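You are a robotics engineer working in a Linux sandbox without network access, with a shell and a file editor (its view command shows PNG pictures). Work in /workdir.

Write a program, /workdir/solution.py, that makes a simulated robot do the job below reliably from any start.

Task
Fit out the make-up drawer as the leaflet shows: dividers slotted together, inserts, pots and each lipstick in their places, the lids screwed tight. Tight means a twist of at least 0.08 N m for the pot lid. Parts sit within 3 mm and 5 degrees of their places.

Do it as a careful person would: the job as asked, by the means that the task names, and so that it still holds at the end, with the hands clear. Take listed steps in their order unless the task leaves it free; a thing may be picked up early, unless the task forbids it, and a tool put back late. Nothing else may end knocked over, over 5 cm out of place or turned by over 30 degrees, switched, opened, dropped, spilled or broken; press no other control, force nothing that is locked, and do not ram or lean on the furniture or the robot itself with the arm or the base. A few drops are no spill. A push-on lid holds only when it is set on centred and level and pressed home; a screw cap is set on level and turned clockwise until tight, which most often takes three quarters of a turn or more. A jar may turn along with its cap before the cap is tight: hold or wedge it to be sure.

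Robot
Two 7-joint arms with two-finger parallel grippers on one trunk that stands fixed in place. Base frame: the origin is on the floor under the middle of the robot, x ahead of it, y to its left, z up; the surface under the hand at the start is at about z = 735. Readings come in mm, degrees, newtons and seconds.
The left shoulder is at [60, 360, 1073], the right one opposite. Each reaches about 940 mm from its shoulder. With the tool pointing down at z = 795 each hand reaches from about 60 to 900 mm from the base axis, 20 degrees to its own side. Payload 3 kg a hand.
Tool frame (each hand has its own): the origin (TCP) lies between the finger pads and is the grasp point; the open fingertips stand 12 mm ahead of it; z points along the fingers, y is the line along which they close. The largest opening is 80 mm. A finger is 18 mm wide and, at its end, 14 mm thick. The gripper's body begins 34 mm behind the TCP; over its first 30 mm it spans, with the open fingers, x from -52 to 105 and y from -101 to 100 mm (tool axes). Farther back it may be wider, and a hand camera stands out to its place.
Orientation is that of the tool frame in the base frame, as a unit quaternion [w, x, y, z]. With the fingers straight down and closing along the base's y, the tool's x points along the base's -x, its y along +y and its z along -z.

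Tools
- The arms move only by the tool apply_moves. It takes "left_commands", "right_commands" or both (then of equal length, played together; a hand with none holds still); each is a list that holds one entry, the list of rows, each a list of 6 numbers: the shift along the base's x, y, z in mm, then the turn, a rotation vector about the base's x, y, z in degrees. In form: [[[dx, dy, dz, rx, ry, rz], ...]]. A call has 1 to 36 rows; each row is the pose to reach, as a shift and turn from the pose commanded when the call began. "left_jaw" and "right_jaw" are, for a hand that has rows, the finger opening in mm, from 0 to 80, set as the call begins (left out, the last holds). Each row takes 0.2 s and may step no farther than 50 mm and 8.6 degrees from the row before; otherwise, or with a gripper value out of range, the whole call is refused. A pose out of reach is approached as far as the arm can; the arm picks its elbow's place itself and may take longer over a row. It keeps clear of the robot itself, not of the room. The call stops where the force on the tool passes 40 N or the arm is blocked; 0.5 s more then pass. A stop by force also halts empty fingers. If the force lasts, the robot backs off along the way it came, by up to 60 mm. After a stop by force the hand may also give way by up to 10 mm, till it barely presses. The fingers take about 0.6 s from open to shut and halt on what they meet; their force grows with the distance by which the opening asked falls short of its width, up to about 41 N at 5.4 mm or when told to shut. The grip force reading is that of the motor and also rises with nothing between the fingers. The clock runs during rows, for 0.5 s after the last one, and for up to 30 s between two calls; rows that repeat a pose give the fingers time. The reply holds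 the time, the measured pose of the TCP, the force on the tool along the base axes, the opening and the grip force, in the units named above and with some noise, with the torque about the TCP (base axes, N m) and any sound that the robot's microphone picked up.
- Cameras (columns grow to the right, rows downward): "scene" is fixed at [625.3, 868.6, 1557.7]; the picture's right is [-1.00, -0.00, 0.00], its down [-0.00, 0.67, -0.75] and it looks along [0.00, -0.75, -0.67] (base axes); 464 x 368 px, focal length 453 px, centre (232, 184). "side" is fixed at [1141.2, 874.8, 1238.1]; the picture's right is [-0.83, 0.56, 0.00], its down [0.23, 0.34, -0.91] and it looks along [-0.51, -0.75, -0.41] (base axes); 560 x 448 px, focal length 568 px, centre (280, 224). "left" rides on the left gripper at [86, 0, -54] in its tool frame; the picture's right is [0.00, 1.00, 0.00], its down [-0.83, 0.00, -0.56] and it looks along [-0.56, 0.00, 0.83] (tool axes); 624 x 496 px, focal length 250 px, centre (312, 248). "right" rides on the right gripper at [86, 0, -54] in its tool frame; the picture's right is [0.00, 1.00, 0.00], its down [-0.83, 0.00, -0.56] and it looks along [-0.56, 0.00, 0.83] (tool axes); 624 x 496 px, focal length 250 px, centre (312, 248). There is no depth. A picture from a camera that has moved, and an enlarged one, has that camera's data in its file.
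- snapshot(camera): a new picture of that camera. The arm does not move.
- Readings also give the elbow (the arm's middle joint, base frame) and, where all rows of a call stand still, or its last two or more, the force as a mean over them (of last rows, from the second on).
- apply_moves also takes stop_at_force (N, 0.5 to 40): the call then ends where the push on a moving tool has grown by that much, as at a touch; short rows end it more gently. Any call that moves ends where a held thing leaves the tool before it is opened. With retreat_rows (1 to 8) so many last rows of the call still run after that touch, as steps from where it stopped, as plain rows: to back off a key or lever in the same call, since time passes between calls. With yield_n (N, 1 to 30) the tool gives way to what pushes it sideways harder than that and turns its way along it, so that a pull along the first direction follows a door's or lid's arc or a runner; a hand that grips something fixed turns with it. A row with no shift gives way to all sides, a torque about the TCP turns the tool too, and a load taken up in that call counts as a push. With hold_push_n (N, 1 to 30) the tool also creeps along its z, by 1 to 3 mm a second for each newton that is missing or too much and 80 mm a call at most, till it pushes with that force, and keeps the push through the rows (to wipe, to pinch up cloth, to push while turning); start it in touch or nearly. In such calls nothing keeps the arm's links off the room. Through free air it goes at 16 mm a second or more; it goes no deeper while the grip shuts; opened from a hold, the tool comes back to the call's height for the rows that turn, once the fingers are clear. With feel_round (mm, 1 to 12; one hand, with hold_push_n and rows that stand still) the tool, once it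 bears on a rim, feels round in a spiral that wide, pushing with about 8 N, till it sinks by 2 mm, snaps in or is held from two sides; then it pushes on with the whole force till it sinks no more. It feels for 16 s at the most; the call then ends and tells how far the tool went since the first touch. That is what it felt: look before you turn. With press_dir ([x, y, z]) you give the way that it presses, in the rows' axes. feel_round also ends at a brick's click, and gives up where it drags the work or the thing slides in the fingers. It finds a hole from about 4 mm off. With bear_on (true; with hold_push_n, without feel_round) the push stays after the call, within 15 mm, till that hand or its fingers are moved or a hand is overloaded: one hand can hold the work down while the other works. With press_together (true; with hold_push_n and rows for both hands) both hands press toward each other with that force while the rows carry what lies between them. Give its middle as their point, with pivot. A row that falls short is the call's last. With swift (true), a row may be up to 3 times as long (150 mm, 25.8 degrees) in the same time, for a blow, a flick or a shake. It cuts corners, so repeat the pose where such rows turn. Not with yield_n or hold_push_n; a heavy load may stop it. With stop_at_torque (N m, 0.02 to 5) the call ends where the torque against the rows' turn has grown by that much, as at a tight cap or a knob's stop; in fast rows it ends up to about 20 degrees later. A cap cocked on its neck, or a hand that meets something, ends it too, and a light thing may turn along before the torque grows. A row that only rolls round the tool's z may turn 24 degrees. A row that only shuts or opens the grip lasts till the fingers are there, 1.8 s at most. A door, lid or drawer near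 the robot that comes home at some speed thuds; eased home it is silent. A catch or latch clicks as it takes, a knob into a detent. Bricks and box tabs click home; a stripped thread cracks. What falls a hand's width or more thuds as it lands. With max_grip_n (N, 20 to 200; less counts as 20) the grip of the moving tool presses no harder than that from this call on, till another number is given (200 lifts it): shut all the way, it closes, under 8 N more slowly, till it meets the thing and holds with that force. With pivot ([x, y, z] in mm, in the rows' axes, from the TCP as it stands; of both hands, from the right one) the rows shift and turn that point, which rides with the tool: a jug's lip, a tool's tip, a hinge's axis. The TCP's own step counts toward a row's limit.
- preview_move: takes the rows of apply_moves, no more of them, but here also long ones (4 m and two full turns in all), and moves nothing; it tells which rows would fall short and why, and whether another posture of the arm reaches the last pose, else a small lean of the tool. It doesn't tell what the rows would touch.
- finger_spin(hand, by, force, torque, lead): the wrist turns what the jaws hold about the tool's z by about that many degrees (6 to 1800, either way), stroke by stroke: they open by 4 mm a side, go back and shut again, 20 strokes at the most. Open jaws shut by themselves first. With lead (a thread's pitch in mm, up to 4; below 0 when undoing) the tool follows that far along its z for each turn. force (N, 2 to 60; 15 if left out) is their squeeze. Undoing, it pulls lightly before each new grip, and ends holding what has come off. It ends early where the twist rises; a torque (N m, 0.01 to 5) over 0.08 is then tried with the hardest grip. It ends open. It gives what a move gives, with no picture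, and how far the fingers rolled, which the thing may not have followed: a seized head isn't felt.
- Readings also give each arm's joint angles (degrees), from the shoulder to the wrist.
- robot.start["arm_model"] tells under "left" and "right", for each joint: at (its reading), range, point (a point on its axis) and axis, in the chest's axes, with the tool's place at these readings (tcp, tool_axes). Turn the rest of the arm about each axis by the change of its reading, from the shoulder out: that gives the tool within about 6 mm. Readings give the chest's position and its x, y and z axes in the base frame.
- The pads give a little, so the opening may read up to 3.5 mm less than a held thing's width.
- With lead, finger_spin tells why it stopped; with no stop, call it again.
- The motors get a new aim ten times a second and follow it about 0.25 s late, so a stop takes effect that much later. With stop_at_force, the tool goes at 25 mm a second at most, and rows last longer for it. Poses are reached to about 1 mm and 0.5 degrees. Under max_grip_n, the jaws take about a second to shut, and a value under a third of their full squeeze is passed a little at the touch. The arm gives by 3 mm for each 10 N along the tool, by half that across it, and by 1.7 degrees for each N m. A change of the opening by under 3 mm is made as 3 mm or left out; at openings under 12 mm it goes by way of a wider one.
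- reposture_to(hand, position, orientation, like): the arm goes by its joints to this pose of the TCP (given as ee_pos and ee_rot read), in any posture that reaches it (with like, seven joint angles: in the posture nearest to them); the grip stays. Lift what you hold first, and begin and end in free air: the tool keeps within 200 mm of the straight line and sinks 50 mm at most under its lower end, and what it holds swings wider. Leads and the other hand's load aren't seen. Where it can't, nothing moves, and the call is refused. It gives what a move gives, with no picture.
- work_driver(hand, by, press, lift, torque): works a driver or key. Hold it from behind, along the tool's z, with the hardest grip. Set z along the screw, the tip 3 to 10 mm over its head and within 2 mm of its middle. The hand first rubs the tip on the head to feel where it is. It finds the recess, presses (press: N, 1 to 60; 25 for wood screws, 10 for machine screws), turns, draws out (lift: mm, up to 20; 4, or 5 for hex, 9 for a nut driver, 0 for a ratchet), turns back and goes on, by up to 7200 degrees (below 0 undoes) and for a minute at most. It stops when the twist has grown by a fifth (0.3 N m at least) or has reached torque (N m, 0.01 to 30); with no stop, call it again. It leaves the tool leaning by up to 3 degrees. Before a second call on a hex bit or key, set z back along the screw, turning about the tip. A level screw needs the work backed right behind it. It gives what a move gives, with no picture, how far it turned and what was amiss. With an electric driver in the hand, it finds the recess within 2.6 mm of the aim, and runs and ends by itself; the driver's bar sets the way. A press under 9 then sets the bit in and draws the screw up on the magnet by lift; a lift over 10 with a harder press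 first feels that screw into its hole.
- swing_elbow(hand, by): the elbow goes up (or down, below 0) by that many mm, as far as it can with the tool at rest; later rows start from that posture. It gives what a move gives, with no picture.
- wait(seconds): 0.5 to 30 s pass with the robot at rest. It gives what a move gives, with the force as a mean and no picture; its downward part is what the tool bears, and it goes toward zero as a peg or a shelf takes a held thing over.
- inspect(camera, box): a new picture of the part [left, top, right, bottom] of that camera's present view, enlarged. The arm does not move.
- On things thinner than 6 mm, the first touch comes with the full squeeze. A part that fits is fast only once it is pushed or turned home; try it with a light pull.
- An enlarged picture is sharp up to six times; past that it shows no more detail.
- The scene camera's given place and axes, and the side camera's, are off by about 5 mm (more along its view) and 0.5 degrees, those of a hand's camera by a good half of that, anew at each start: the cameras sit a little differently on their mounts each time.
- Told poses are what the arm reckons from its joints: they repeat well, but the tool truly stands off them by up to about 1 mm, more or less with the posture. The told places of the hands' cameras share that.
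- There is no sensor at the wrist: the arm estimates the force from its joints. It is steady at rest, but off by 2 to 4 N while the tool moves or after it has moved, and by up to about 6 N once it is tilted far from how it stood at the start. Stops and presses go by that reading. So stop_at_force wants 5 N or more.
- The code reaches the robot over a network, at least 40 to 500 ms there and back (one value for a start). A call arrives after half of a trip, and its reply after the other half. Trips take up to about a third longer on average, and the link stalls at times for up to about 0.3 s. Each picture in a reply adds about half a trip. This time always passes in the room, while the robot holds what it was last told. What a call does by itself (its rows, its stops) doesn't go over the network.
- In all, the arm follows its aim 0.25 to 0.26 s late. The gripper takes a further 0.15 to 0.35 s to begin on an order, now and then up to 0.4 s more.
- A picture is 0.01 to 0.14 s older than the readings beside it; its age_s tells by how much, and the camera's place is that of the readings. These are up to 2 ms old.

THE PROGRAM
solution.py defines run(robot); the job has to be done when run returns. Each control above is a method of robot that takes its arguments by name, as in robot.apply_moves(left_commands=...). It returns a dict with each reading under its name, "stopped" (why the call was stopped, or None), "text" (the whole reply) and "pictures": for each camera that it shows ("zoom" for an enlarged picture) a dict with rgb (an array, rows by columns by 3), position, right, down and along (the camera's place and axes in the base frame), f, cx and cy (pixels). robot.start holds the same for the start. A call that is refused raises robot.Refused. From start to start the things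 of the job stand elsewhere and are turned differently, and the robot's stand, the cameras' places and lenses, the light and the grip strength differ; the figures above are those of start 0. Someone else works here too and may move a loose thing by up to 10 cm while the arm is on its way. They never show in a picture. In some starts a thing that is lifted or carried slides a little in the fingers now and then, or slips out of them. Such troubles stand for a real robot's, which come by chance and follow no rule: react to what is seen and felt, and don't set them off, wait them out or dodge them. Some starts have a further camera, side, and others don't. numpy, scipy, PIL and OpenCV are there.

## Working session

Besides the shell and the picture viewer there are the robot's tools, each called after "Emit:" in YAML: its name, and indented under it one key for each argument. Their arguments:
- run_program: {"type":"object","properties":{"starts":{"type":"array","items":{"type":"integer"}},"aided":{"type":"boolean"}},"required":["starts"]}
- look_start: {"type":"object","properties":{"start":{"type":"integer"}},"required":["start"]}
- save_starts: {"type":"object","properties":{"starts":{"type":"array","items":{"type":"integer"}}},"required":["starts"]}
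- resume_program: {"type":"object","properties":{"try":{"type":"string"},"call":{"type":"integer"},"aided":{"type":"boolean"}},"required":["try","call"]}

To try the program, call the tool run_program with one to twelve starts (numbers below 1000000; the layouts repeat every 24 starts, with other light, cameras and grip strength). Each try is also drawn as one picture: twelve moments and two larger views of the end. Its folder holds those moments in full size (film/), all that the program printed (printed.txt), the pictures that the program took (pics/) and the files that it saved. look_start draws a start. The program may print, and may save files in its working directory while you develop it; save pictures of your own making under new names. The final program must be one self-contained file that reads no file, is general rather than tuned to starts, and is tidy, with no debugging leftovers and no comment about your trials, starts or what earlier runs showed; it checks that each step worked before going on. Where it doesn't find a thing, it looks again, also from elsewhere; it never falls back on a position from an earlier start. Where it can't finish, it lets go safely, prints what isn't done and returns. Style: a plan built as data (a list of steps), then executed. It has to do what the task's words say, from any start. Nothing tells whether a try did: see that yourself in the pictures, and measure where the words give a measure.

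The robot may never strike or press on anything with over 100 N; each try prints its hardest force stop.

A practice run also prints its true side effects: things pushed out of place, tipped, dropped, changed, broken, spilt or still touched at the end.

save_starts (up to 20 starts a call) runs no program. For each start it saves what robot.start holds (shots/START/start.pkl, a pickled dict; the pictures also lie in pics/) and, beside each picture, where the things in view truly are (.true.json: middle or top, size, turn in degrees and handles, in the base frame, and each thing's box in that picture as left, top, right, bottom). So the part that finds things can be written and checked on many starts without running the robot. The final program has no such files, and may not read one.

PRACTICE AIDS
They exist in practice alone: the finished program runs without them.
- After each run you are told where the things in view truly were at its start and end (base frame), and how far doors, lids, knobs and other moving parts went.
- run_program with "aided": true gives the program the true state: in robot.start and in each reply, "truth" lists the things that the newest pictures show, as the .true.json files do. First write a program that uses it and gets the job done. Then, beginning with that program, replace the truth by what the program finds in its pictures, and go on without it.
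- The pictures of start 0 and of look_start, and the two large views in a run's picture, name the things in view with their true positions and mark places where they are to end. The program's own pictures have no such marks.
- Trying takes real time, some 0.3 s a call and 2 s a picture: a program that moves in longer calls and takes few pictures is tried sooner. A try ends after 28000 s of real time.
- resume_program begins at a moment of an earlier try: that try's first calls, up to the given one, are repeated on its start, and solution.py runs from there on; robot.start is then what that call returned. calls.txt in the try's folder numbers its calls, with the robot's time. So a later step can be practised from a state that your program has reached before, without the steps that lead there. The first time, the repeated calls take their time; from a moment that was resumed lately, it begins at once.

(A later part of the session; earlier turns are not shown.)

Emit:
run_program:
  starts: [80,100,102,104,109,110,115,119]

```text
start 80: the program ran to its end; ended at 1969 s after 1173 calls; force stops 0; side effects: none; picture: runs/076_start80/film.png
truly, at the start (base frame, mm): make-up drawer middle [671.0, 61.0, 769.0], turned -135.0 degrees; long divider middle [944.0, 258.0, 759.0], turned -57.0 degrees; long divider middle [914.0, 239.0, 759.0], turned -57.0 degrees; short divider middle [885.0, 220.0, 759.0], turned -57.0 degrees; short divider middle [855.0, 200.0, 759.0], turned -57.0 degrees; short divider middle [826.0, 181.0, 759.0], turned -57.0 degrees; lipstick stand middle [663.0, -223.0, 755.0], turned 69.0 degrees; ring pad middle [397.0, -117.0, 755.0], turned -58.0 degrees; pin caddy middle [529.0, -111.0, 754.0], turned -171.0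 degrees; red lipstick middle [330.0, 38.0, 760.0], turned -164.0 degrees; orange lipstick middle [436.0, -3.0, 760.0], turned -135.0 degrees; black lipstick middle [493.0, -19.0, 760.0], turned 68.0 degrees; blue lipstick middle [405.0, 66.0, 760.0], turned -18.0 degrees; square pot middle [307.0, -38.0, 753.0], turned -166.0 degrees; square pot middle [522.0, -229.0, 753.0], turned 37.0 degrees; square pot middle [441.0, -193.0, 753.0], turned -124.0 degrees
truly, at the end (base frame, mm): make-up drawer middle [673.0, 66.0, 769.0], turned -136.0 degrees; long divider middle [666.0, 74.0, 755.0], turned -136.0 degrees; long divider middle [710.0, 28.0, 755.0], turned 43.0 degrees; short divider middle [642.0, 7.0, 755.0], turned -46.0 degrees; short divider middle [734.0, 95.0, 755.0], turned -46.0 degrees; short divider middle [688.0, 51.0, 755.0], turned -46.0 degrees; lipstick stand middle [755.0, 27.0, 761.0], turned -136.0 degrees; ring pad middle [665.0, 29.0, 761.0], turned 44.0 degrees; pin caddy middle [666.0, 118.0, 760.0], turned -135.0 degrees; red lipstick middle [756.0, 46.0, 772.0], turned -136.0 degrees; orange lipstick middle [735.0, 28.0, 772.0], turned -136.0 degrees; black lipstick middle [775.0, 26.0, 778.0], turned 134.0 degrees; blue lipstick middle [754.0, 8.0, 778.0], turned -46.0 degrees; square pot middle [800.0, 71.0, 759.0], turned -138.0 degrees; square pot middle [711.0, 163.0, 759.0], turned 43.0 degrees; square pot middle [661.0, -61.0, 759.0], turned -139.0 degrees
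The drawer is fitted out.

start 100: the program ran to its end; ended at 1958 s after 1178 calls; force stops 0; side effects: none; picture: runs/076_start100/film.png
truly, at the start (base frame, mm): make-up drawer middle [668.0, 105.0, 769.0], turned -139.0 degrees; long divider middle [931.0, 347.0, 759.0], turned -52.0 degrees; long divider middle [904.0, 326.0, 759.0], turned -52.0 degrees; short divider middle [876.0, 305.0, 759.0], turned -52.0 degrees; short divider middle [848.0, 284.0, 759.0], turned -52.0 degrees; short divider middle [820.0, 262.0, 759.0], turned -52.0 degrees; lipstick stand middle [682.0, -152.0, 755.0], turned -151.0 degrees; ring pad middle [530.0, -53.0, 755.0], turned -147.0 degrees; pin caddy middle [451.0, 33.0, 754.0], turned -133.0 degrees; red lipstick middle [385.0, 135.0, 760.0], turned -154.0 degrees; orange lipstick middle [646.0, 329.0, 760.0], turned 60.0 degrees; black lipstick middle [455.0, 134.0, 760.0], turned -91.0 degrees; blue lipstick middle [390.0, 80.0, 760.0], turned 118.0 degrees; square pot middle [332.0, 19.0, 753.0], turned -104.0 degrees; square pot middle [403.0, -36.0, 753.0], turned -145.0 degrees; square pot middle [463.0, -134.0, 753.0], turned 120.0 degrees
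truly, at the end (base frame, mm): make-up drawer middle [681.0, 111.0, 769.0], turned -141.0 degrees; long divider middle [674.0, 120.0, 755.0], turned -141.0 degrees; long divider middle [715.0, 70.0, 755.0], turned 39.0 degrees; short divider middle [645.0, 54.0, 755.0], turned -51.0 degrees; short divider middle [694.0, 95.0, 755.0], turned -50.0 degrees; short divider middle [744.0, 135.0, 755.0], turned -51.0 degrees; lipstick stand middle [760.0, 66.0, 761.0], turned -141.0 degrees; ring pad middle [669.0, 74.0, 761.0], turned -140.0 degrees; pin caddy middle [676.0, 165.0, 760.0], turned -50.0 degrees; red lipstick middle [763.0, 85.0, 772.0], turned -140.0 degrees; orange lipstick middle [741.0, 68.0, 772.0], turned 39.0 degrees; black lipstick middle [780.0, 64.0, 778.0], turned -51.0 degrees; blue lipstick middle [758.0, 47.0, 778.0], turned 129.0 degrees; square pot middle [726.0, 205.0, 759.0], turned -52.0 degrees; square pot middle [659.0, -14.0, 759.0], turned -143.0 degrees; square pot middle [807.0, 107.0, 759.0], turned 128.0 degrees
lipstick stand: something slipped out of the right hand
The drawer is fitted out.

start 102: the program ran to its end; ended at 1869 s after 1171 calls; force stops 0; side effects: none; picture: runs/076_start102/film.png
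truly, at the start (base frame, mm): make-up drawer middle [622.0, 460.0, 769.0], turned -84.0 degrees; long divider middle [613.0, 801.0, 759.0], turned -7.0 degrees; long divider middle [609.0, 766.0, 759.0], turned -7.0 degrees; short divider middle [604.0, 731.0, 759.0], turned -7.0 degrees; short divider middle [600.0, 697.0, 759.0], turned -7.0 degrees; short divider middle [596.0, 662.0, 759.0], turned -7.0 degrees; lipstick stand middle [690.0, 246.0, 755.0], turned -90.0 degrees; ring pad middle [615.0, 233.0, 755.0], turned -86.0 degrees; pin caddy middle [504.0, 232.0, 754.0], turned -82.0 degrees; red lipstick middle [401.0, 189.0, 760.0], turned 63.0 degrees; orange lipstick middle [444.0, 254.0, 760.0], turned -158.0 degrees; black lipstick middle [438.0, 158.0, 760.0], turned 79.0 degrees; blue lipstick middle [418.0, 384.0, 760.0], turned 73.0 degrees; square pot middle [377.0, 121.0, 753.0], turned 174.0 degrees; square pot middle [515.0, 141.0, 753.0], turned 70.0 degrees; square pot middle [766.0, 200.0, 753.0], turned -164.0 degrees
truly, at the end (base frame, mm): make-up drawer middle [624.0, 463.0, 769.0], turned -84.0 degrees; long divider middle [677.0, 469.0, 755.0], turned -84.0 degrees; long divider middle [614.0, 463.0, 755.0], turned -84.0 degrees; short divider middle [652.0, 403.0, 755.0], turned 6.0 degrees; short divider middle [645.0, 466.0, 755.0], turned 6.0 degrees; short divider middle [639.0, 529.0, 755.0], turned 6.0 degrees; lipstick stand middle [705.0, 504.0, 761.0], turned -84.0 degrees; ring pad middle [648.0, 434.0, 761.0], turned -84.0 degrees; pin caddy middle [579.0, 489.0, 760.0], turned -84.0 degrees; red lipstick middle [691.0, 517.0, 772.0], turned 96.0 degrees; orange lipstick middle [693.0, 489.0, 772.0], turned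 -174.0 degrees; black lipstick middle [717.0, 519.0, 778.0], turned 96.0 degrees; blue lipstick middle [720.0, 493.0, 778.0], turned 96.0 degrees; square pot middle [590.0, 362.0, 759.0], turned -176.0 degrees; square pot middle [718.0, 377.0, 759.0], turned 94.0 degrees; square pot middle [571.0, 553.0, 759.0], turned -176.0 degrees
The drawer is fitted out.

start 104: the program ran to its end; ended at 2669 s after 1228 calls; force stops 0; side effects: none; picture: runs/076_start104/film.png
truly, at the start (base frame, mm): make-up drawer middle [671.0, 61.0, 769.0], turned -135.0 degrees; long divider middle [944.0, 258.0, 759.0], turned -57.0 degrees; long divider middle [914.0, 239.0, 759.0], turned -57.0 degrees; short divider middle [885.0, 220.0, 759.0], turned -57.0 degrees; short divider middle [855.0, 200.0, 759.0], turned -57.0 degrees; short divider middle [826.0, 181.0, 759.0], turned -57.0 degrees; lipstick stand middle [663.0, -223.0, 755.0], turned 69.0 degrees; ring pad middle [397.0, -117.0, 755.0], turned -58.0 degrees; pin caddy middle [529.0, -111.0, 754.0], turned -171.0 degrees; red lipstick middle [330.0, 38.0, 760.0], turned -164.0 degrees; orange lipstick middle [436.0, -3.0, 760.0], turned -135.0 degrees; black lipstick middle [493.0, -19.0, 760.0], turned 68.0 degrees; blue lipstick middle [405.0, 66.0, 760.0], turned -18.0 degrees; square pot middle [307.0, -38.0, 753.0], turned -166.0 degrees; square pot middle [522.0, -229.0, 753.0], turned 37.0 degrees; square pot middle [441.0, -193.0, 753.0], turned -124.0 degrees
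truly, at the end (base frame, mm): make-up drawer middle [679.0, 67.0, 769.0], turned -137.0 degrees; long divider middle [672.0, 75.0, 755.0], turned -137.0 degrees; long divider middle [715.0, 28.0, 755.0], turned 43.0 degrees; short divider middle [647.0, 8.0, 755.0], turned -47.0 degrees; short divider middle [693.0, 51.0, 755.0], turned -47.0 degrees; short divider middle [740.0, 94.0, 755.0], turned -47.0 degrees; lipstick stand middle [759.0, 24.0, 761.0], turned -138.0 degrees; ring pad middle [670.0, 30.0, 761.0], turned 43.0 degrees; pin caddy middle [672.0, 120.0, 760.0], turned -137.0 degrees; red lipstick middle [760.0, 44.0, 772.0], turned -138.0 degrees; orange lipstick middle [740.0, 26.0, 772.0], turned -138.0 degrees; black lipstick middle [779.0, 23.0, 778.0], turned 132.0 degrees; blue lipstick middle [759.0, 5.0, 778.0], turned -48.0 degrees; square pot middle [806.0, 69.0, 759.0], turned -136.0 degrees; square pot middle [720.0, 163.0, 759.0], turned 42.0 degrees; square pot middle [665.0, -61.0, 759.0], turned -139.0 degrees
The drawer is fitted out.

start 109: the program ran to its end; ended at 1978 s after 1261 calls; force stops 0; side effects: none; picture: runs/076_start109/film.png
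truly, at the start (base frame, mm): make-up drawer middle [713.0, 164.0, 769.0], turned -135.0 degrees; long divider middle [925.0, 429.0, 759.0], turned -40.0 degrees; long divider middle [902.0, 402.0, 759.0], turned -40.0 degrees; short divider middle [880.0, 376.0, 759.0], turned -40.0 degrees; short divider middle [858.0, 349.0, 759.0], turned -40.0 degrees; short divider middle [835.0, 322.0, 759.0], turned -40.0 degrees; lipstick stand middle [539.0, -104.0, 755.0], turned 47.0 degrees; ring pad middle [561.0, -3.0, 755.0], turned -139.0 degrees; pin caddy middle [470.0, 104.0, 754.0], turned 159.0 degrees; red lipstick middle [500.0, 23.0, 760.0], turned -40.0 degrees; orange lipstick middle [475.0, -136.0, 760.0], turned 155.0 degrees; black lipstick middle [326.0, 18.0, 760.0], turned 78.0 degrees; blue lipstick middle [416.0, 175.0, 760.0], turned 95.0 degrees; square pot middle [383.0, 72.0, 753.0], turned -142.0 degrees; square pot middle [459.0, -34.0, 753.0], turned -139.0 degrees; square pot middle [578.0, -219.0, 753.0], turned -136.0 degrees
truly, at the end (base frame, mm): make-up drawer middle [718.0, 168.0, 769.0], turned -136.0 degrees; long divider middle [711.0, 176.0, 755.0], turned 44.0 degrees; long divider middle [755.0, 130.0, 755.0], turned 44.0 degrees; short divider middle [688.0, 108.0, 755.0], turned -46.0 degrees; short divider middle [733.0, 153.0, 755.0], turned -46.0 degrees; short divider middle [778.0, 198.0, 755.0], turned -46.0 degrees; lipstick stand middle [799.0, 129.0, 761.0], turned -137.0 degrees; ring pad middle [710.0, 131.0, 761.0], turned -136.0 degrees; pin caddy middle [710.0, 220.0, 760.0], turned 134.0 degrees; red lipstick middle [800.0, 148.0, 772.0], turned -47.0 degrees; orange lipstick middle [780.0, 131.0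, 772.0], turned -137.0 degrees; black lipstick middle [818.0, 128.0, 778.0], turned 132.0 degrees; blue lipstick middle [799.0, 110.0, 778.0], turned 132.0 degrees; square pot middle [844.0, 174.0, 759.0], turned -137.0 degrees; square pot middle [708.0, 40.0, 759.0], turned -138.0 degrees; square pot middle [756.0, 266.0, 759.0], turned -137.0 degrees
lipstick stand: not where it was: lipstick stand
The drawer is fitted out.

start 110: the program ran to its end; ended at 1822 s after 1122 calls; force stops 0; side effects: none; picture: runs/076_start110/film.png
truly, at the start (base frame, mm): make-up drawer middle [564.0, 485.0, 769.0], turned -90.0 degrees; long divider middle [509.0, 848.0, 759.0], turned 2.0 degrees; long divider middle [510.0, 813.0, 759.0], turned 2.0 degrees; short divider middle [511.0, 778.0, 759.0], turned 2.0 degrees; short divider middle [512.0, 743.0, 759.0], turned 2.0 degrees; short divider middle [513.0, 708.0, 759.0], turned 2.0 degrees; lipstick stand middle [610.0, 261.0, 755.0], turned -108.0 degrees; ring pad middle [718.0, 190.0, 755.0], turned -76.0 degrees; pin caddy middle [484.0, 267.0, 754.0], turned -141.0 degrees; red lipstick middle [355.0, 466.0, 760.0], turned 36.0 degrees; orange lipstick middle [382.0, 121.0, 760.0], turned -177.0 degrees; black lipstick middle [607.0, 196.0, 760.0], turned -62.0 degrees; blue lipstick middle [410.0, 294.0, 760.0], turned 107.0 degrees; square pot middle [359.0, 180.0, 753.0], turned -74.0 degrees; square pot middle [450.0, 151.0, 753.0], turned -73.0 degrees; square pot middle [543.0, 143.0, 753.0], turned -87.0 degrees
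truly, at the end (base frame, mm): make-up drawer middle [564.0, 487.0, 769.0], turned -90.0 degrees; long divider middle [617.0, 487.0, 755.0], turned -90.0 degrees; long divider middle [554.0, 488.0, 755.0], turned -90.0 degrees; short divider middle [586.0, 424.0, 755.0], turned 0.0 degrees; short divider middle [586.0, 487.0, 755.0], turned 0.0 degrees; short divider middle [586.0, 551.0, 755.0], turned 0.0 degrees; lipstick stand middle [648.0, 518.0, 761.0], turned -91.0 degrees; ring pad middle [585.0, 456.0, 761.0], turned -90.0 degrees; pin caddy middle [521.0, 519.0, 760.0], turned -90.0 degrees; red lipstick middle [635.0, 532.0, 772.0], turned -1.0 degrees; orange lipstick middle [634.0, 505.0, 772.0], turned -90.0 degrees; black lipstick middle [662.0, 532.0, 778.0], turned -1.0 degrees; blue lipstick middle [662.0, 505.0, 778.0], turned 90.0 degrees; square pot middle [519.0, 390.0, 759.0], turned -2.0 degrees; square pot middle [648.0, 582.0, 759.0], turned 1.0 degrees; square pot middle [521.0, 582.0, 759.0], turned -1.0 degrees
The drawer is fitted out.

start 115: the program ran to its end; ended at 1770 s after 1056 calls; force stops 1, the hardest at 40 N; side effects: none; picture: runs/076_start115/film.png
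truly, at the start (base frame, mm): make-up drawer middle [526.0, 443.0, 769.0], turned -90.0 degrees; long divider middle [645.0, 798.0, 759.0], turned -16.0 degrees; long divider middle [635.0, 764.0, 759.0], turned -16.0 degrees; short divider middle [625.0, 730.0, 759.0], turned -16.0 degrees; short divider middle [616.0, 697.0, 759.0], turned -16.0 degrees; short divider middle [606.0, 663.0, 759.0], turned -16.0 degrees; lipstick stand middle [669.0, 249.0, 755.0], turned -89.0 degrees; ring pad middle [381.0, 241.0, 755.0], turned 85.0 degrees; pin caddy middle [465.0, 246.0, 754.0], turned -90.0 degrees; red lipstick middle [319.0, 321.0, 760.0], turned 172.0 degrees; orange lipstick middle [589.0, 163.0, 760.0], turned -27.0 degrees; black lipstick middle [391.0, 104.0, 760.0], turned 100.0 degrees; blue lipstick middle [584.0, 112.0, 760.0], turned 122.0 degrees; square pot middle [363.0, 159.0, 753.0], turned -92.0 degrees; square pot middle [466.0, 154.0, 753.0], turned -96.0 degrees; square pot middle [554.0, 239.0, 753.0], turned -87.0 degrees
truly, at the end (base frame, mm): make-up drawer middle [546.0, 496.0, 769.0], turned -99.0 degrees; long divider middle [599.0, 487.0, 755.0], turned -99.0 degrees; long divider middle [536.0, 497.0, 755.0], turned -99.0 degrees; short divider middle [557.0, 429.0, 755.0], turned -10.0 degrees; short divider middle [567.0, 493.0, 755.0], turned -9.0 degrees; short divider middle [578.0, 555.0, 755.0], turned -9.0 degrees; lipstick stand middle [635.0, 513.0, 761.0], turned -99.0 degrees; ring pad middle [496.0, 403.0, 793.0], turned 31.0 degrees; pin caddy middle [508.0, 533.0, 760.0], turned -9.0 degrees; red lipstick middle [624.0, 529.0, 772.0], turned 171.0 degrees; orange lipstick middle [619.0, 502.0, 772.0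], turned -9.0 degrees; black lipstick middle [650.0, 525.0, 778.0], turned 171.0 degrees; blue lipstick middle [646.0, 498.0, 778.0], turned 171.0 degrees; square pot middle [363.0, 159.0, 753.0], turned -92.0 degrees; square pot middle [519.0, 597.0, 759.0], turned -7.0 degrees; square pot middle [613.0, 387.0, 759.0], turned -100.0 degrees
pin caddy: something slipped out of the left hand
ring pad: the drawer has moved
ring pad: something slipped out of the left hand
ring pad: the fingers cannot get at the ring pad
ring pad: the fingers cannot get at the ring pad
ring pad: the fingers cannot get at the ring pad
ring pad: the fingers cannot get at the ring pad
ring pad: the fingers cannot get at the ring pad
ring pad: the fingers cannot get at the ring pad
front right pot: the fingers have no room at the place of the pot
front right pot: the fingers have no room at the place of the pot
front right pot: the fingers have no room at the place of the pot
front right pot: the fingers have no room at the place of the pot
front right pot: the fingers have no room at the place of the pot
front right pot: the fingers have no room at the place of the pot
front right pot: the fingers have no room at the place of the pot
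front right pot: the fingers have no room at the place of the pot
Not done: ring pad, front right pot, front right lid

start 119: the program ran to its end; ended at 2084 s after 1104 calls; force stops 0; side effects: none; picture: runs/076_start119/film.png
truly, at the start (base frame, mm): make-up drawer middle [674.0, 134.0, 769.0], turned -132.0 degrees; long divider middle [872.0, 412.0, 759.0], turned -49.0 degrees; long divider middle [846.0, 389.0, 759.0], turned -49.0 degrees; short divider middle [820.0, 366.0, 759.0], turned -49.0 degrees; short divider middle [794.0, 343.0, 759.0], turned -49.0 degrees; short divider middle [767.0, 320.0, 759.0], turned -49.0 degrees; lipstick stand middle [593.0, -97.0, 755.0], turned 142.0 degrees; ring pad middle [511.0, -60.0, 755.0], turned -120.0 degrees; pin caddy middle [464.0, 43.0, 754.0], turned -41.0 degrees; red lipstick middle [481.0, 253.0, 760.0], turned -48.0 degrees; orange lipstick middle [365.0, 83.0, 760.0], turned 76.0 degrees; black lipstick middle [561.0, 255.0, 760.0], turned -20.0 degrees; blue lipstick middle [333.0, 111.0, 760.0], turned 63.0 degrees; square pot middle [336.0, 29.0, 753.0], turned -133.0 degrees; square pot middle [363.0, -60.0, 753.0], turned 28.0 degrees; square pot middle [437.0, -123.0, 753.0], turned 175.0 degrees
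truly, at the end (base frame, mm): make-up drawer middle [679.0, 140.0, 769.0], turned -132.0 degrees; long divider middle [671.0, 147.0, 755.0], turned -132.0 degrees; long divider middle [718.0, 104.0, 755.0], turned -132.0 degrees; short divider middle [737.0, 173.0, 755.0], turned -42.0 degrees; short divider middle [652.0, 78.0, 755.0], turned -42.0 degrees; short divider middle [694.0, 126.0, 755.0], turned -42.0 degrees; lipstick stand middle [763.0, 106.0, 761.0], turned -134.0 degrees; ring pad middle [672.0, 103.0, 761.0], turned -132.0 degrees; pin caddy middle [668.0, 191.0, 760.0], turned 49.0 degrees; red lipstick middle [763.0, 126.0, 772.0], turned -43.0 degrees; orange lipstick middle [744.0, 106.0, 772.0], turned 137.0 degrees; black lipstick middle [783.0, 107.0, 778.0], turned -44.0 degrees; blue lipstick middle [763.0, 88.0, 778.0], turned 46.0 degrees; square pot middle [710.0, 240.0, 759.0], turned -130.0 degrees; square pot middle [676.0, 11.0, 759.0], turned 47.0 degrees; square pot middle [805.0, 153.0, 759.0], turned -133.0 degrees
The drawer is fitted out.
```

View /workdir/runs/076_start115/film.png

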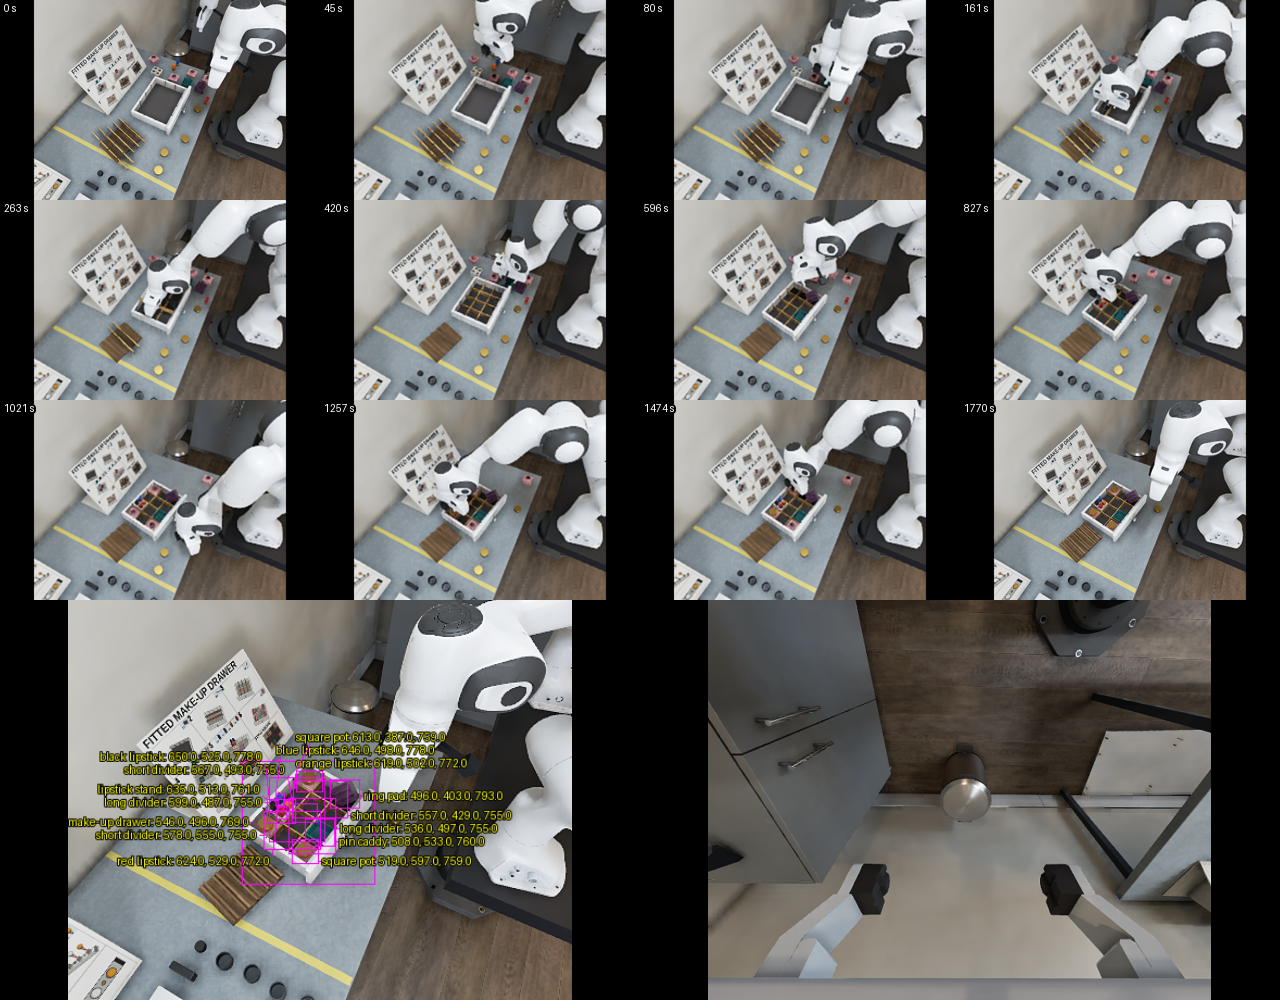

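```bash
cd /workdir; cp solution.py tmp/final_076.py; ls runs/076_start115/film runs/076_start115/pics | head -30; ls runs/076_start115/pics | wc -l; sed -n '215,420p' runs/076_start115/calls.txt | awk '{printf "%s:%s:%s ",$1,$2,substr($4,1,4)}'; sed -n 300,347p src/f_scene.py
```

```text
runs/076_start115/film:
00_0s.png
01_45s.png
02_80s.png
03_161s.png
04_263s.png
05_420s.png
06_596s.png
07_827s.png
08_1021s.png
09_1257s.png
10_1474s.png
11_1770s.png

runs/076_start115/pics:
000_left.json
000_left.png
000_right.json
000_right.png
000_scene.json
000_scene.png
000_side.json
000_side.png
001_left.json
001_left.png
002_right.json
002_right.png
003_scene.json
003_scene.png
004_right.json
652
215:358.3:appl 216:361.1:appl 217:361.2:snap 218:363.0:appl 219:368.2:appl 220:372.0:appl 221:373.6:appl 222:373.7:snap 223:373.9:insp 224:377.6:appl 225:383.2:appl 226:385.2:appl 227:387.6:appl 228:388.9:appl 229:389.0:snap 230:390.9:appl 231:397.6:appl 232:399.6:appl 233:399.7:snap 234:399.8:insp 235:401.5:prev 236:404.9:appl 237:405.0:insp 238:405.3:snap 239:406.8:appl 240:406.9:insp 241:409.6:appl 242:411.6:appl 243:413.0:appl 244:414.6:appl 245:416.2:appl 246:417.9:appl 247:420.1:appl 248:422.8:appl 249:422.9:prev 250:426.9:appl 251:427.0:snap 252:427.8:prev 253:430.1:appl 254:430.1:insp 255:430.3:prev 256:432.7:appl 257:432.8:insp 258:433.0:prev 259:436.8:appl 260:436.9:insp 261:442.8:prev 262:447.4:appl 263:447.5:insp 264:447.8:snap 265:449.4:appl 266:449.4:insp 267:452.2:appl 268:454.2:appl 269:456.1:appl 270:457.5:appl 271:460.9:appl 272:462.1:appl 273:462.2:snap 274:462.4:insp 275:465.0:appl 276:467.8:appl 277:467.9:snap 278:468.0:insp 279:471.6:appl 280:471.7:snap 281:471.9:insp 282:477.1:appl 283:479.1:appl 284:481.7:appl 285:481.8:snap 286:482.0:insp 287:483.6:prev 288:486.2:appl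 289:486.3:insp 290:486.8:snap 291:488.3:appl 292:488.4:insp 293:491.4:appl 294:493.4:appl 295:495.2:appl 296:496.6:appl 297:498.8:appl 298:500.0:appl 299:500.1:snap 300:500.3:insp 301:501.8:snap 302:504.2:appl 303:504.3:snap 304:536.0:appl 305:540.4:appl 306:541.7:appl 307:541.8:snap 308:541.9:insp 309:543.6:appl 310:548.0:appl 311:548.1:snap 312:548.2:insp 313:550.0:appl 314:552.0:appl 315:554.6:appl 316:556.4:appl 317:556.5:prev 318:560.5:appl 319:560.6:snap 320:561.5:prev 321:565.7:appl 322:565.8:insp 323:566.3:snap 324:567.8:appl 325:567.9:insp 326:570.9:appl 327:571.9:appl 328:573.9:appl 329:575.7:appl 330:577.1:appl 331:579.3:appl 332:580.9:appl 333:582.7:appl 334:584.3:appl 335:586.5:appl 336:588.1:appl 337:588.2:prev 338:591.0:appl 339:591.1:snap 340:591.9:prev 341:593.7:appl 342:593.8:insp 343:594.0:prev 344:596.4:appl 345:596.5:insp 346:596.7:prev 347:600.5:appl 348:600.6:insp 349:608.1:prev 350:611.1:appl 351:613.9:appl 352:614.0:insp 353:614.1:prev 354:617.4:appl 355:620.4:appl 356:620.5:insp 357:635.4:prev 358:638.0:appl 359:638.1:snap 360:640.0:prev 361:641.2:appl 362:641.4:snap 363:643.2:prev 364:644.4:appl 365:644.5:snap 366:646.4:prev 367:647.6:appl 368:647.7:snap 369:649.5:prev 370:650.7:appl 371:650.8:snap 372:652.7:prev 373:655.1:appl 374:655.2:insp 375:655.9:snap 376:657.4:appl 377:657.5:insp 378:660.6:appl 379:662.6:appl 380:664.4:appl 381:665.9:appl 382:668.3:appl 383:669.5:appl 384:669.6:snap 385:669.7:insp 386:672.4:appl 387:675.3:appl 388:675.4:snap 389:675.5:insp 390:679.0:appl 391:679.1:snap 392:679.3:insp 393:684.2:appl 394:686.1:appl 395:688.7:appl 396:688.8:snap 397:689.0:insp 398:690.3:prev 399:691.8:appl 400:694.6:appl 401:695.8:appl 402:695.9:insp 403:696.1:snap 404:697.6:appl 405:697.7:insp 406:700.5:appl 407:702.5:appl 408:704.3:appl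 409:705.9:appl 410:708.7:appl 411:710.1:appl 412:710.2:snap 413:711.0:insp 414:711.1:insp 415:712.6:appl 416:715.0:appl 417:715.1:insp 418:715.3:insp 419:721.1:appl 420:723.1:appl 
    def seek(self, kind, centre, *hunches):
        """Look for one more thing of a kind around a point, from more sides if need be. Gives it, or None."""
        arm, centre, views = self.nearest_arm(centre), np.r_[centre[:2], TABLE], []
        area = centre + np.c_[disc(120 + kind.shape.size.max() / 2), np.zeros(16)]
        for stops in (((0, 290), (-50, 220), (50, 220)), ((-110, 250), (110, 250))):
            views += [view for turn, height in stops for view in self.glance(arm, centre, TABLE + height, turn, area)]
            if not views:
                continue
            for thing in self.gone(self.loose(), views):
                self.forget(thing)
            found = self.fit_holder(self.rack, self.rack.pose, views, [2, 2, 0, 0, 0, 2], [6, 6, 0, 0, 0, 3])
            if found.score > 0.55 and found.count > 300:
                self.rack.pose = found.pose
            slots = [self.rack.pose @ frame(x, y, RACK_FLOOR) for y in self.free_slots() for x in range(-24, 25, 8)]
            found = Hunt(kind, views, self.bodies(), centre, 130).locate(list(hunches) + slots * (kind in DIVIDERS))
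            log('sought', kind.name, found.score, found.count, 'tilt', round(tilt_of(found.pose)), 'lean', round(norm(lean_of(found.pose))), apply(found.pose, kind.shape.middle) - centre, 'in drawer', apply(inv(self.drawer.pose) @ found.pose, kind.shape.middle), 'in rack', apply(inv(self.rack.pose) @ found.pose, kind.shape.middle))
            if found.score > 0.55 and found.count > 60:
                return self.admit(kind, found.pose, views)
        return None

    def admit(self, kind, pose, views):
        """Note a thing that was found in some pictures; a divider that stands in a slot rides with the rack."""
        thing = self.add(kind, pose if kind.period else pose @ frame(yaw=bearing(pose[2])))
        thing.views = views
        x, y, z = (inv(self.rack.pose) @ pose)[:3, 3]
        slot = min(RACK_SLOTS, key=lambda slot: abs(slot - y))
        if kind in DIVIDERS and tilt_of(pose) < 6 and abs(x) < 60 and abs(y - slot) < 2 and abs(z - RACK_FLOOR) < 3:
            thing.carrier, thing.local = self.rack, frame(x, slot, RACK_FLOOR)
        return thing

    def seek_missing(self):
        for _ in range(8):
            if self.missing:
                thing = self.missing.pop(0)
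                stood = [thing.pose] * int(thing.corners[:, 2].min() < TABLE + RIM)
                if found := self.seek(thing.kind, apply(thing.pose, thing.shape.middle), *stood):
                    found.failed_grips, found.tries = thing.failed_grips, thing.tries

    def seek_everywhere(self, kind):
        views = [view for arm in self.arms for view in self.overview(arm)]
        tried = []
        for pose in Hunt(kind, views, self.bodies(), self.drawer.pose[:3, 3], 540).guesses():
            if gap(kind.shape.footprint(pose), self.table) < 150 and all(apart(pose, other) > 80 for other in tried):
                tried.append(pose)
                if self.seek(kind, apply(pose, kind.shape.middle)):
                    return True
        return False
```

```bash
cd /workdir; python3 - <<'EOF'
import re,glob,cv2,numpy as np,os
calls=[l.split() for l in open('runs/076_start115/calls.txt')]
files=sorted(glob.glob('runs/076_start115/pics/*.png'))
print(len(files),[os.path.basename(f) for f in files[:12]])
pc=[c for c in calls if len(c)>3 and c[3] in('snapshot','inspect')]
print(len(pc)); rest=files[4:]
m={int(c[0]):f for c,f in zip(pc,rest)}
sel=[k for k in m if 299<=k<=365]; print([(k,os.path.basename(m[k])) for k in sel])
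ims=[]
for k in (303,307,319,325,339,342,345,348,352,356,359,362):
    im=cv2.resize(cv2.imread(m[k]),(440,350)); cv2.putText(im,str(k),(5,20),0,0.7,(0,255,255),2); ims.append(im)
cv2.imwrite('tmp/a.png',np.vstack([np.hstack(ims[i:i+4]) for i in (0,4,8)]))
print(open(m[342].replace('.png','.json')).read())
EOF
```

```text
326 ['000_left.png', '000_right.png', '000_scene.png', '000_side.png', '001_left.png', '002_right.png', '003_scene.png', '004_right.png', '005_left.png', '006_side.png', '012_right.png', '015_right.png']
322
[(299, '258_zoom.png'), (300, '264_left.png'), (301, '269_left.png'), (303, '270_zoom.png'), (307, '273_zoom.png'), (308, '274_left.png'), (311, '276_zoom.png'), (312, '288_left.png'), (319, '291_zoom.png'), (322, '294_zoom.png'), (323, '297_zoom.png'), (325, '301_zoom.png'), (339, '302_left.png'), (342, '304_zoom.png'), (345, '311_left.png'), (348, '312_zoom.png'), (352, '316_left.png'), (356, '317_zoom.png'), (359, '319_left.png'), (362, '320_zoom.png'), (365, '324_left.png')]
{"position": [465.3, 330.2, 851.3], "right": [1.0, -0.0067, 0.0008], "down": [-0.006, -0.8248, 0.5655], "along": [-0.0032, -0.5655, -0.8248], "f": 639.2, "cx": 314.6, "cy": 179.0, "age_s": 0.124}
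```

View /workdir/tmp/a.png

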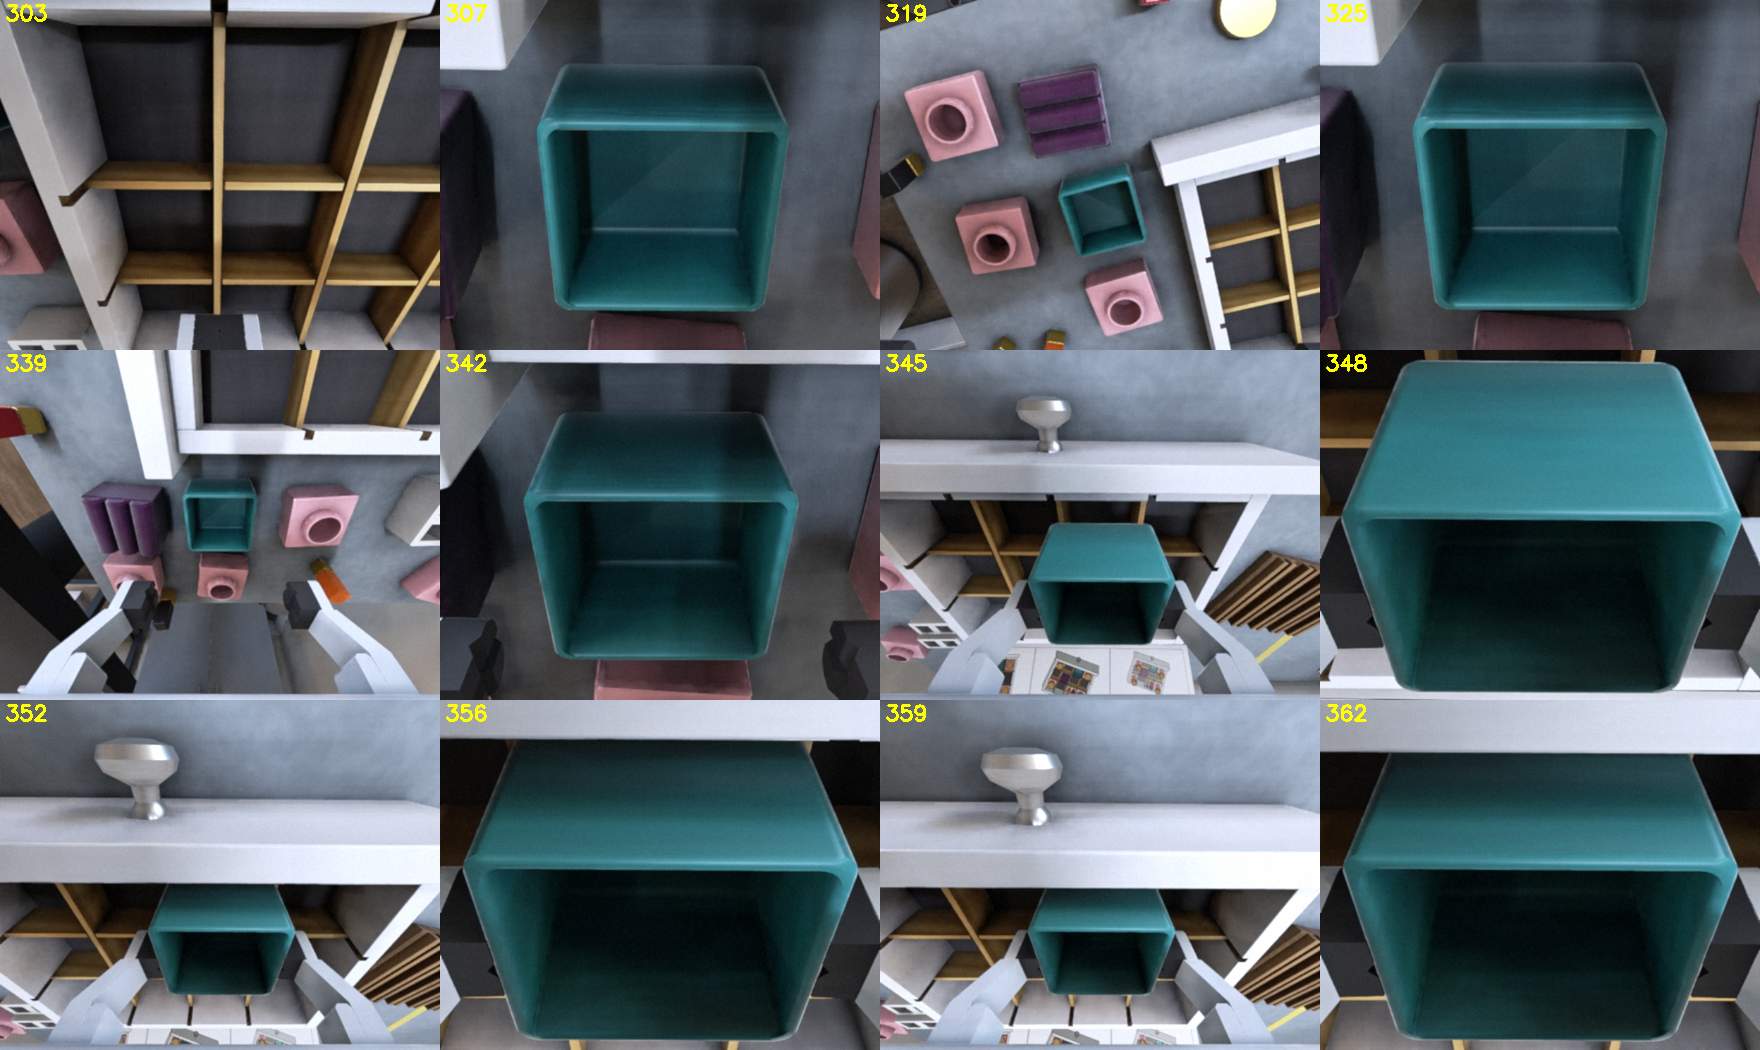

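```bash
cd /workdir; python3 - <<'EOF'
import re,glob,cv2,numpy as np,os
files=sorted(glob.glob('runs/076_start115/pics/*.png'),key=lambda f:int(os.path.basename(f).split('_')[0]))
sel=[f for f in files if 335<=int(os.path.basename(f).split('_')[0])<=470][:30]; print([os.path.basename(f) for f in sel])
ims=[]
for f in sel:
    im=cv2.resize(cv2.imread(f),(312,248)); cv2.putText(im,os.path.basename(f)[:3],(5,20),0,0.7,(0,255,255),2); ims.append(im)
cv2.imwrite('tmp/a.png',np.vstack([np.hstack(ims[i:i+6]) for i in range(0,30,6)]))
EOF
```

```text
['339_left.png', '340_zoom.png', '341_left.png', '343_left.png', '348_left.png', '349_zoom.png', '352_left.png', '353_zoom.png', '360_left.png', '364_zoom.png', '365_left.png', '367_zoom.png', '381_left.png', '384_zoom.png', '388_zoom.png', '391_zoom.png', '395_zoom.png', '399_zoom.png', '403_left.png', '406_left.png', '409_left.png', '412_left.png', '415_left.png', '418_zoom.png', '419_left.png', '421_zoom.png', '429_left.png', '430_zoom.png', '433_left.png', '434_zoom.png']
```

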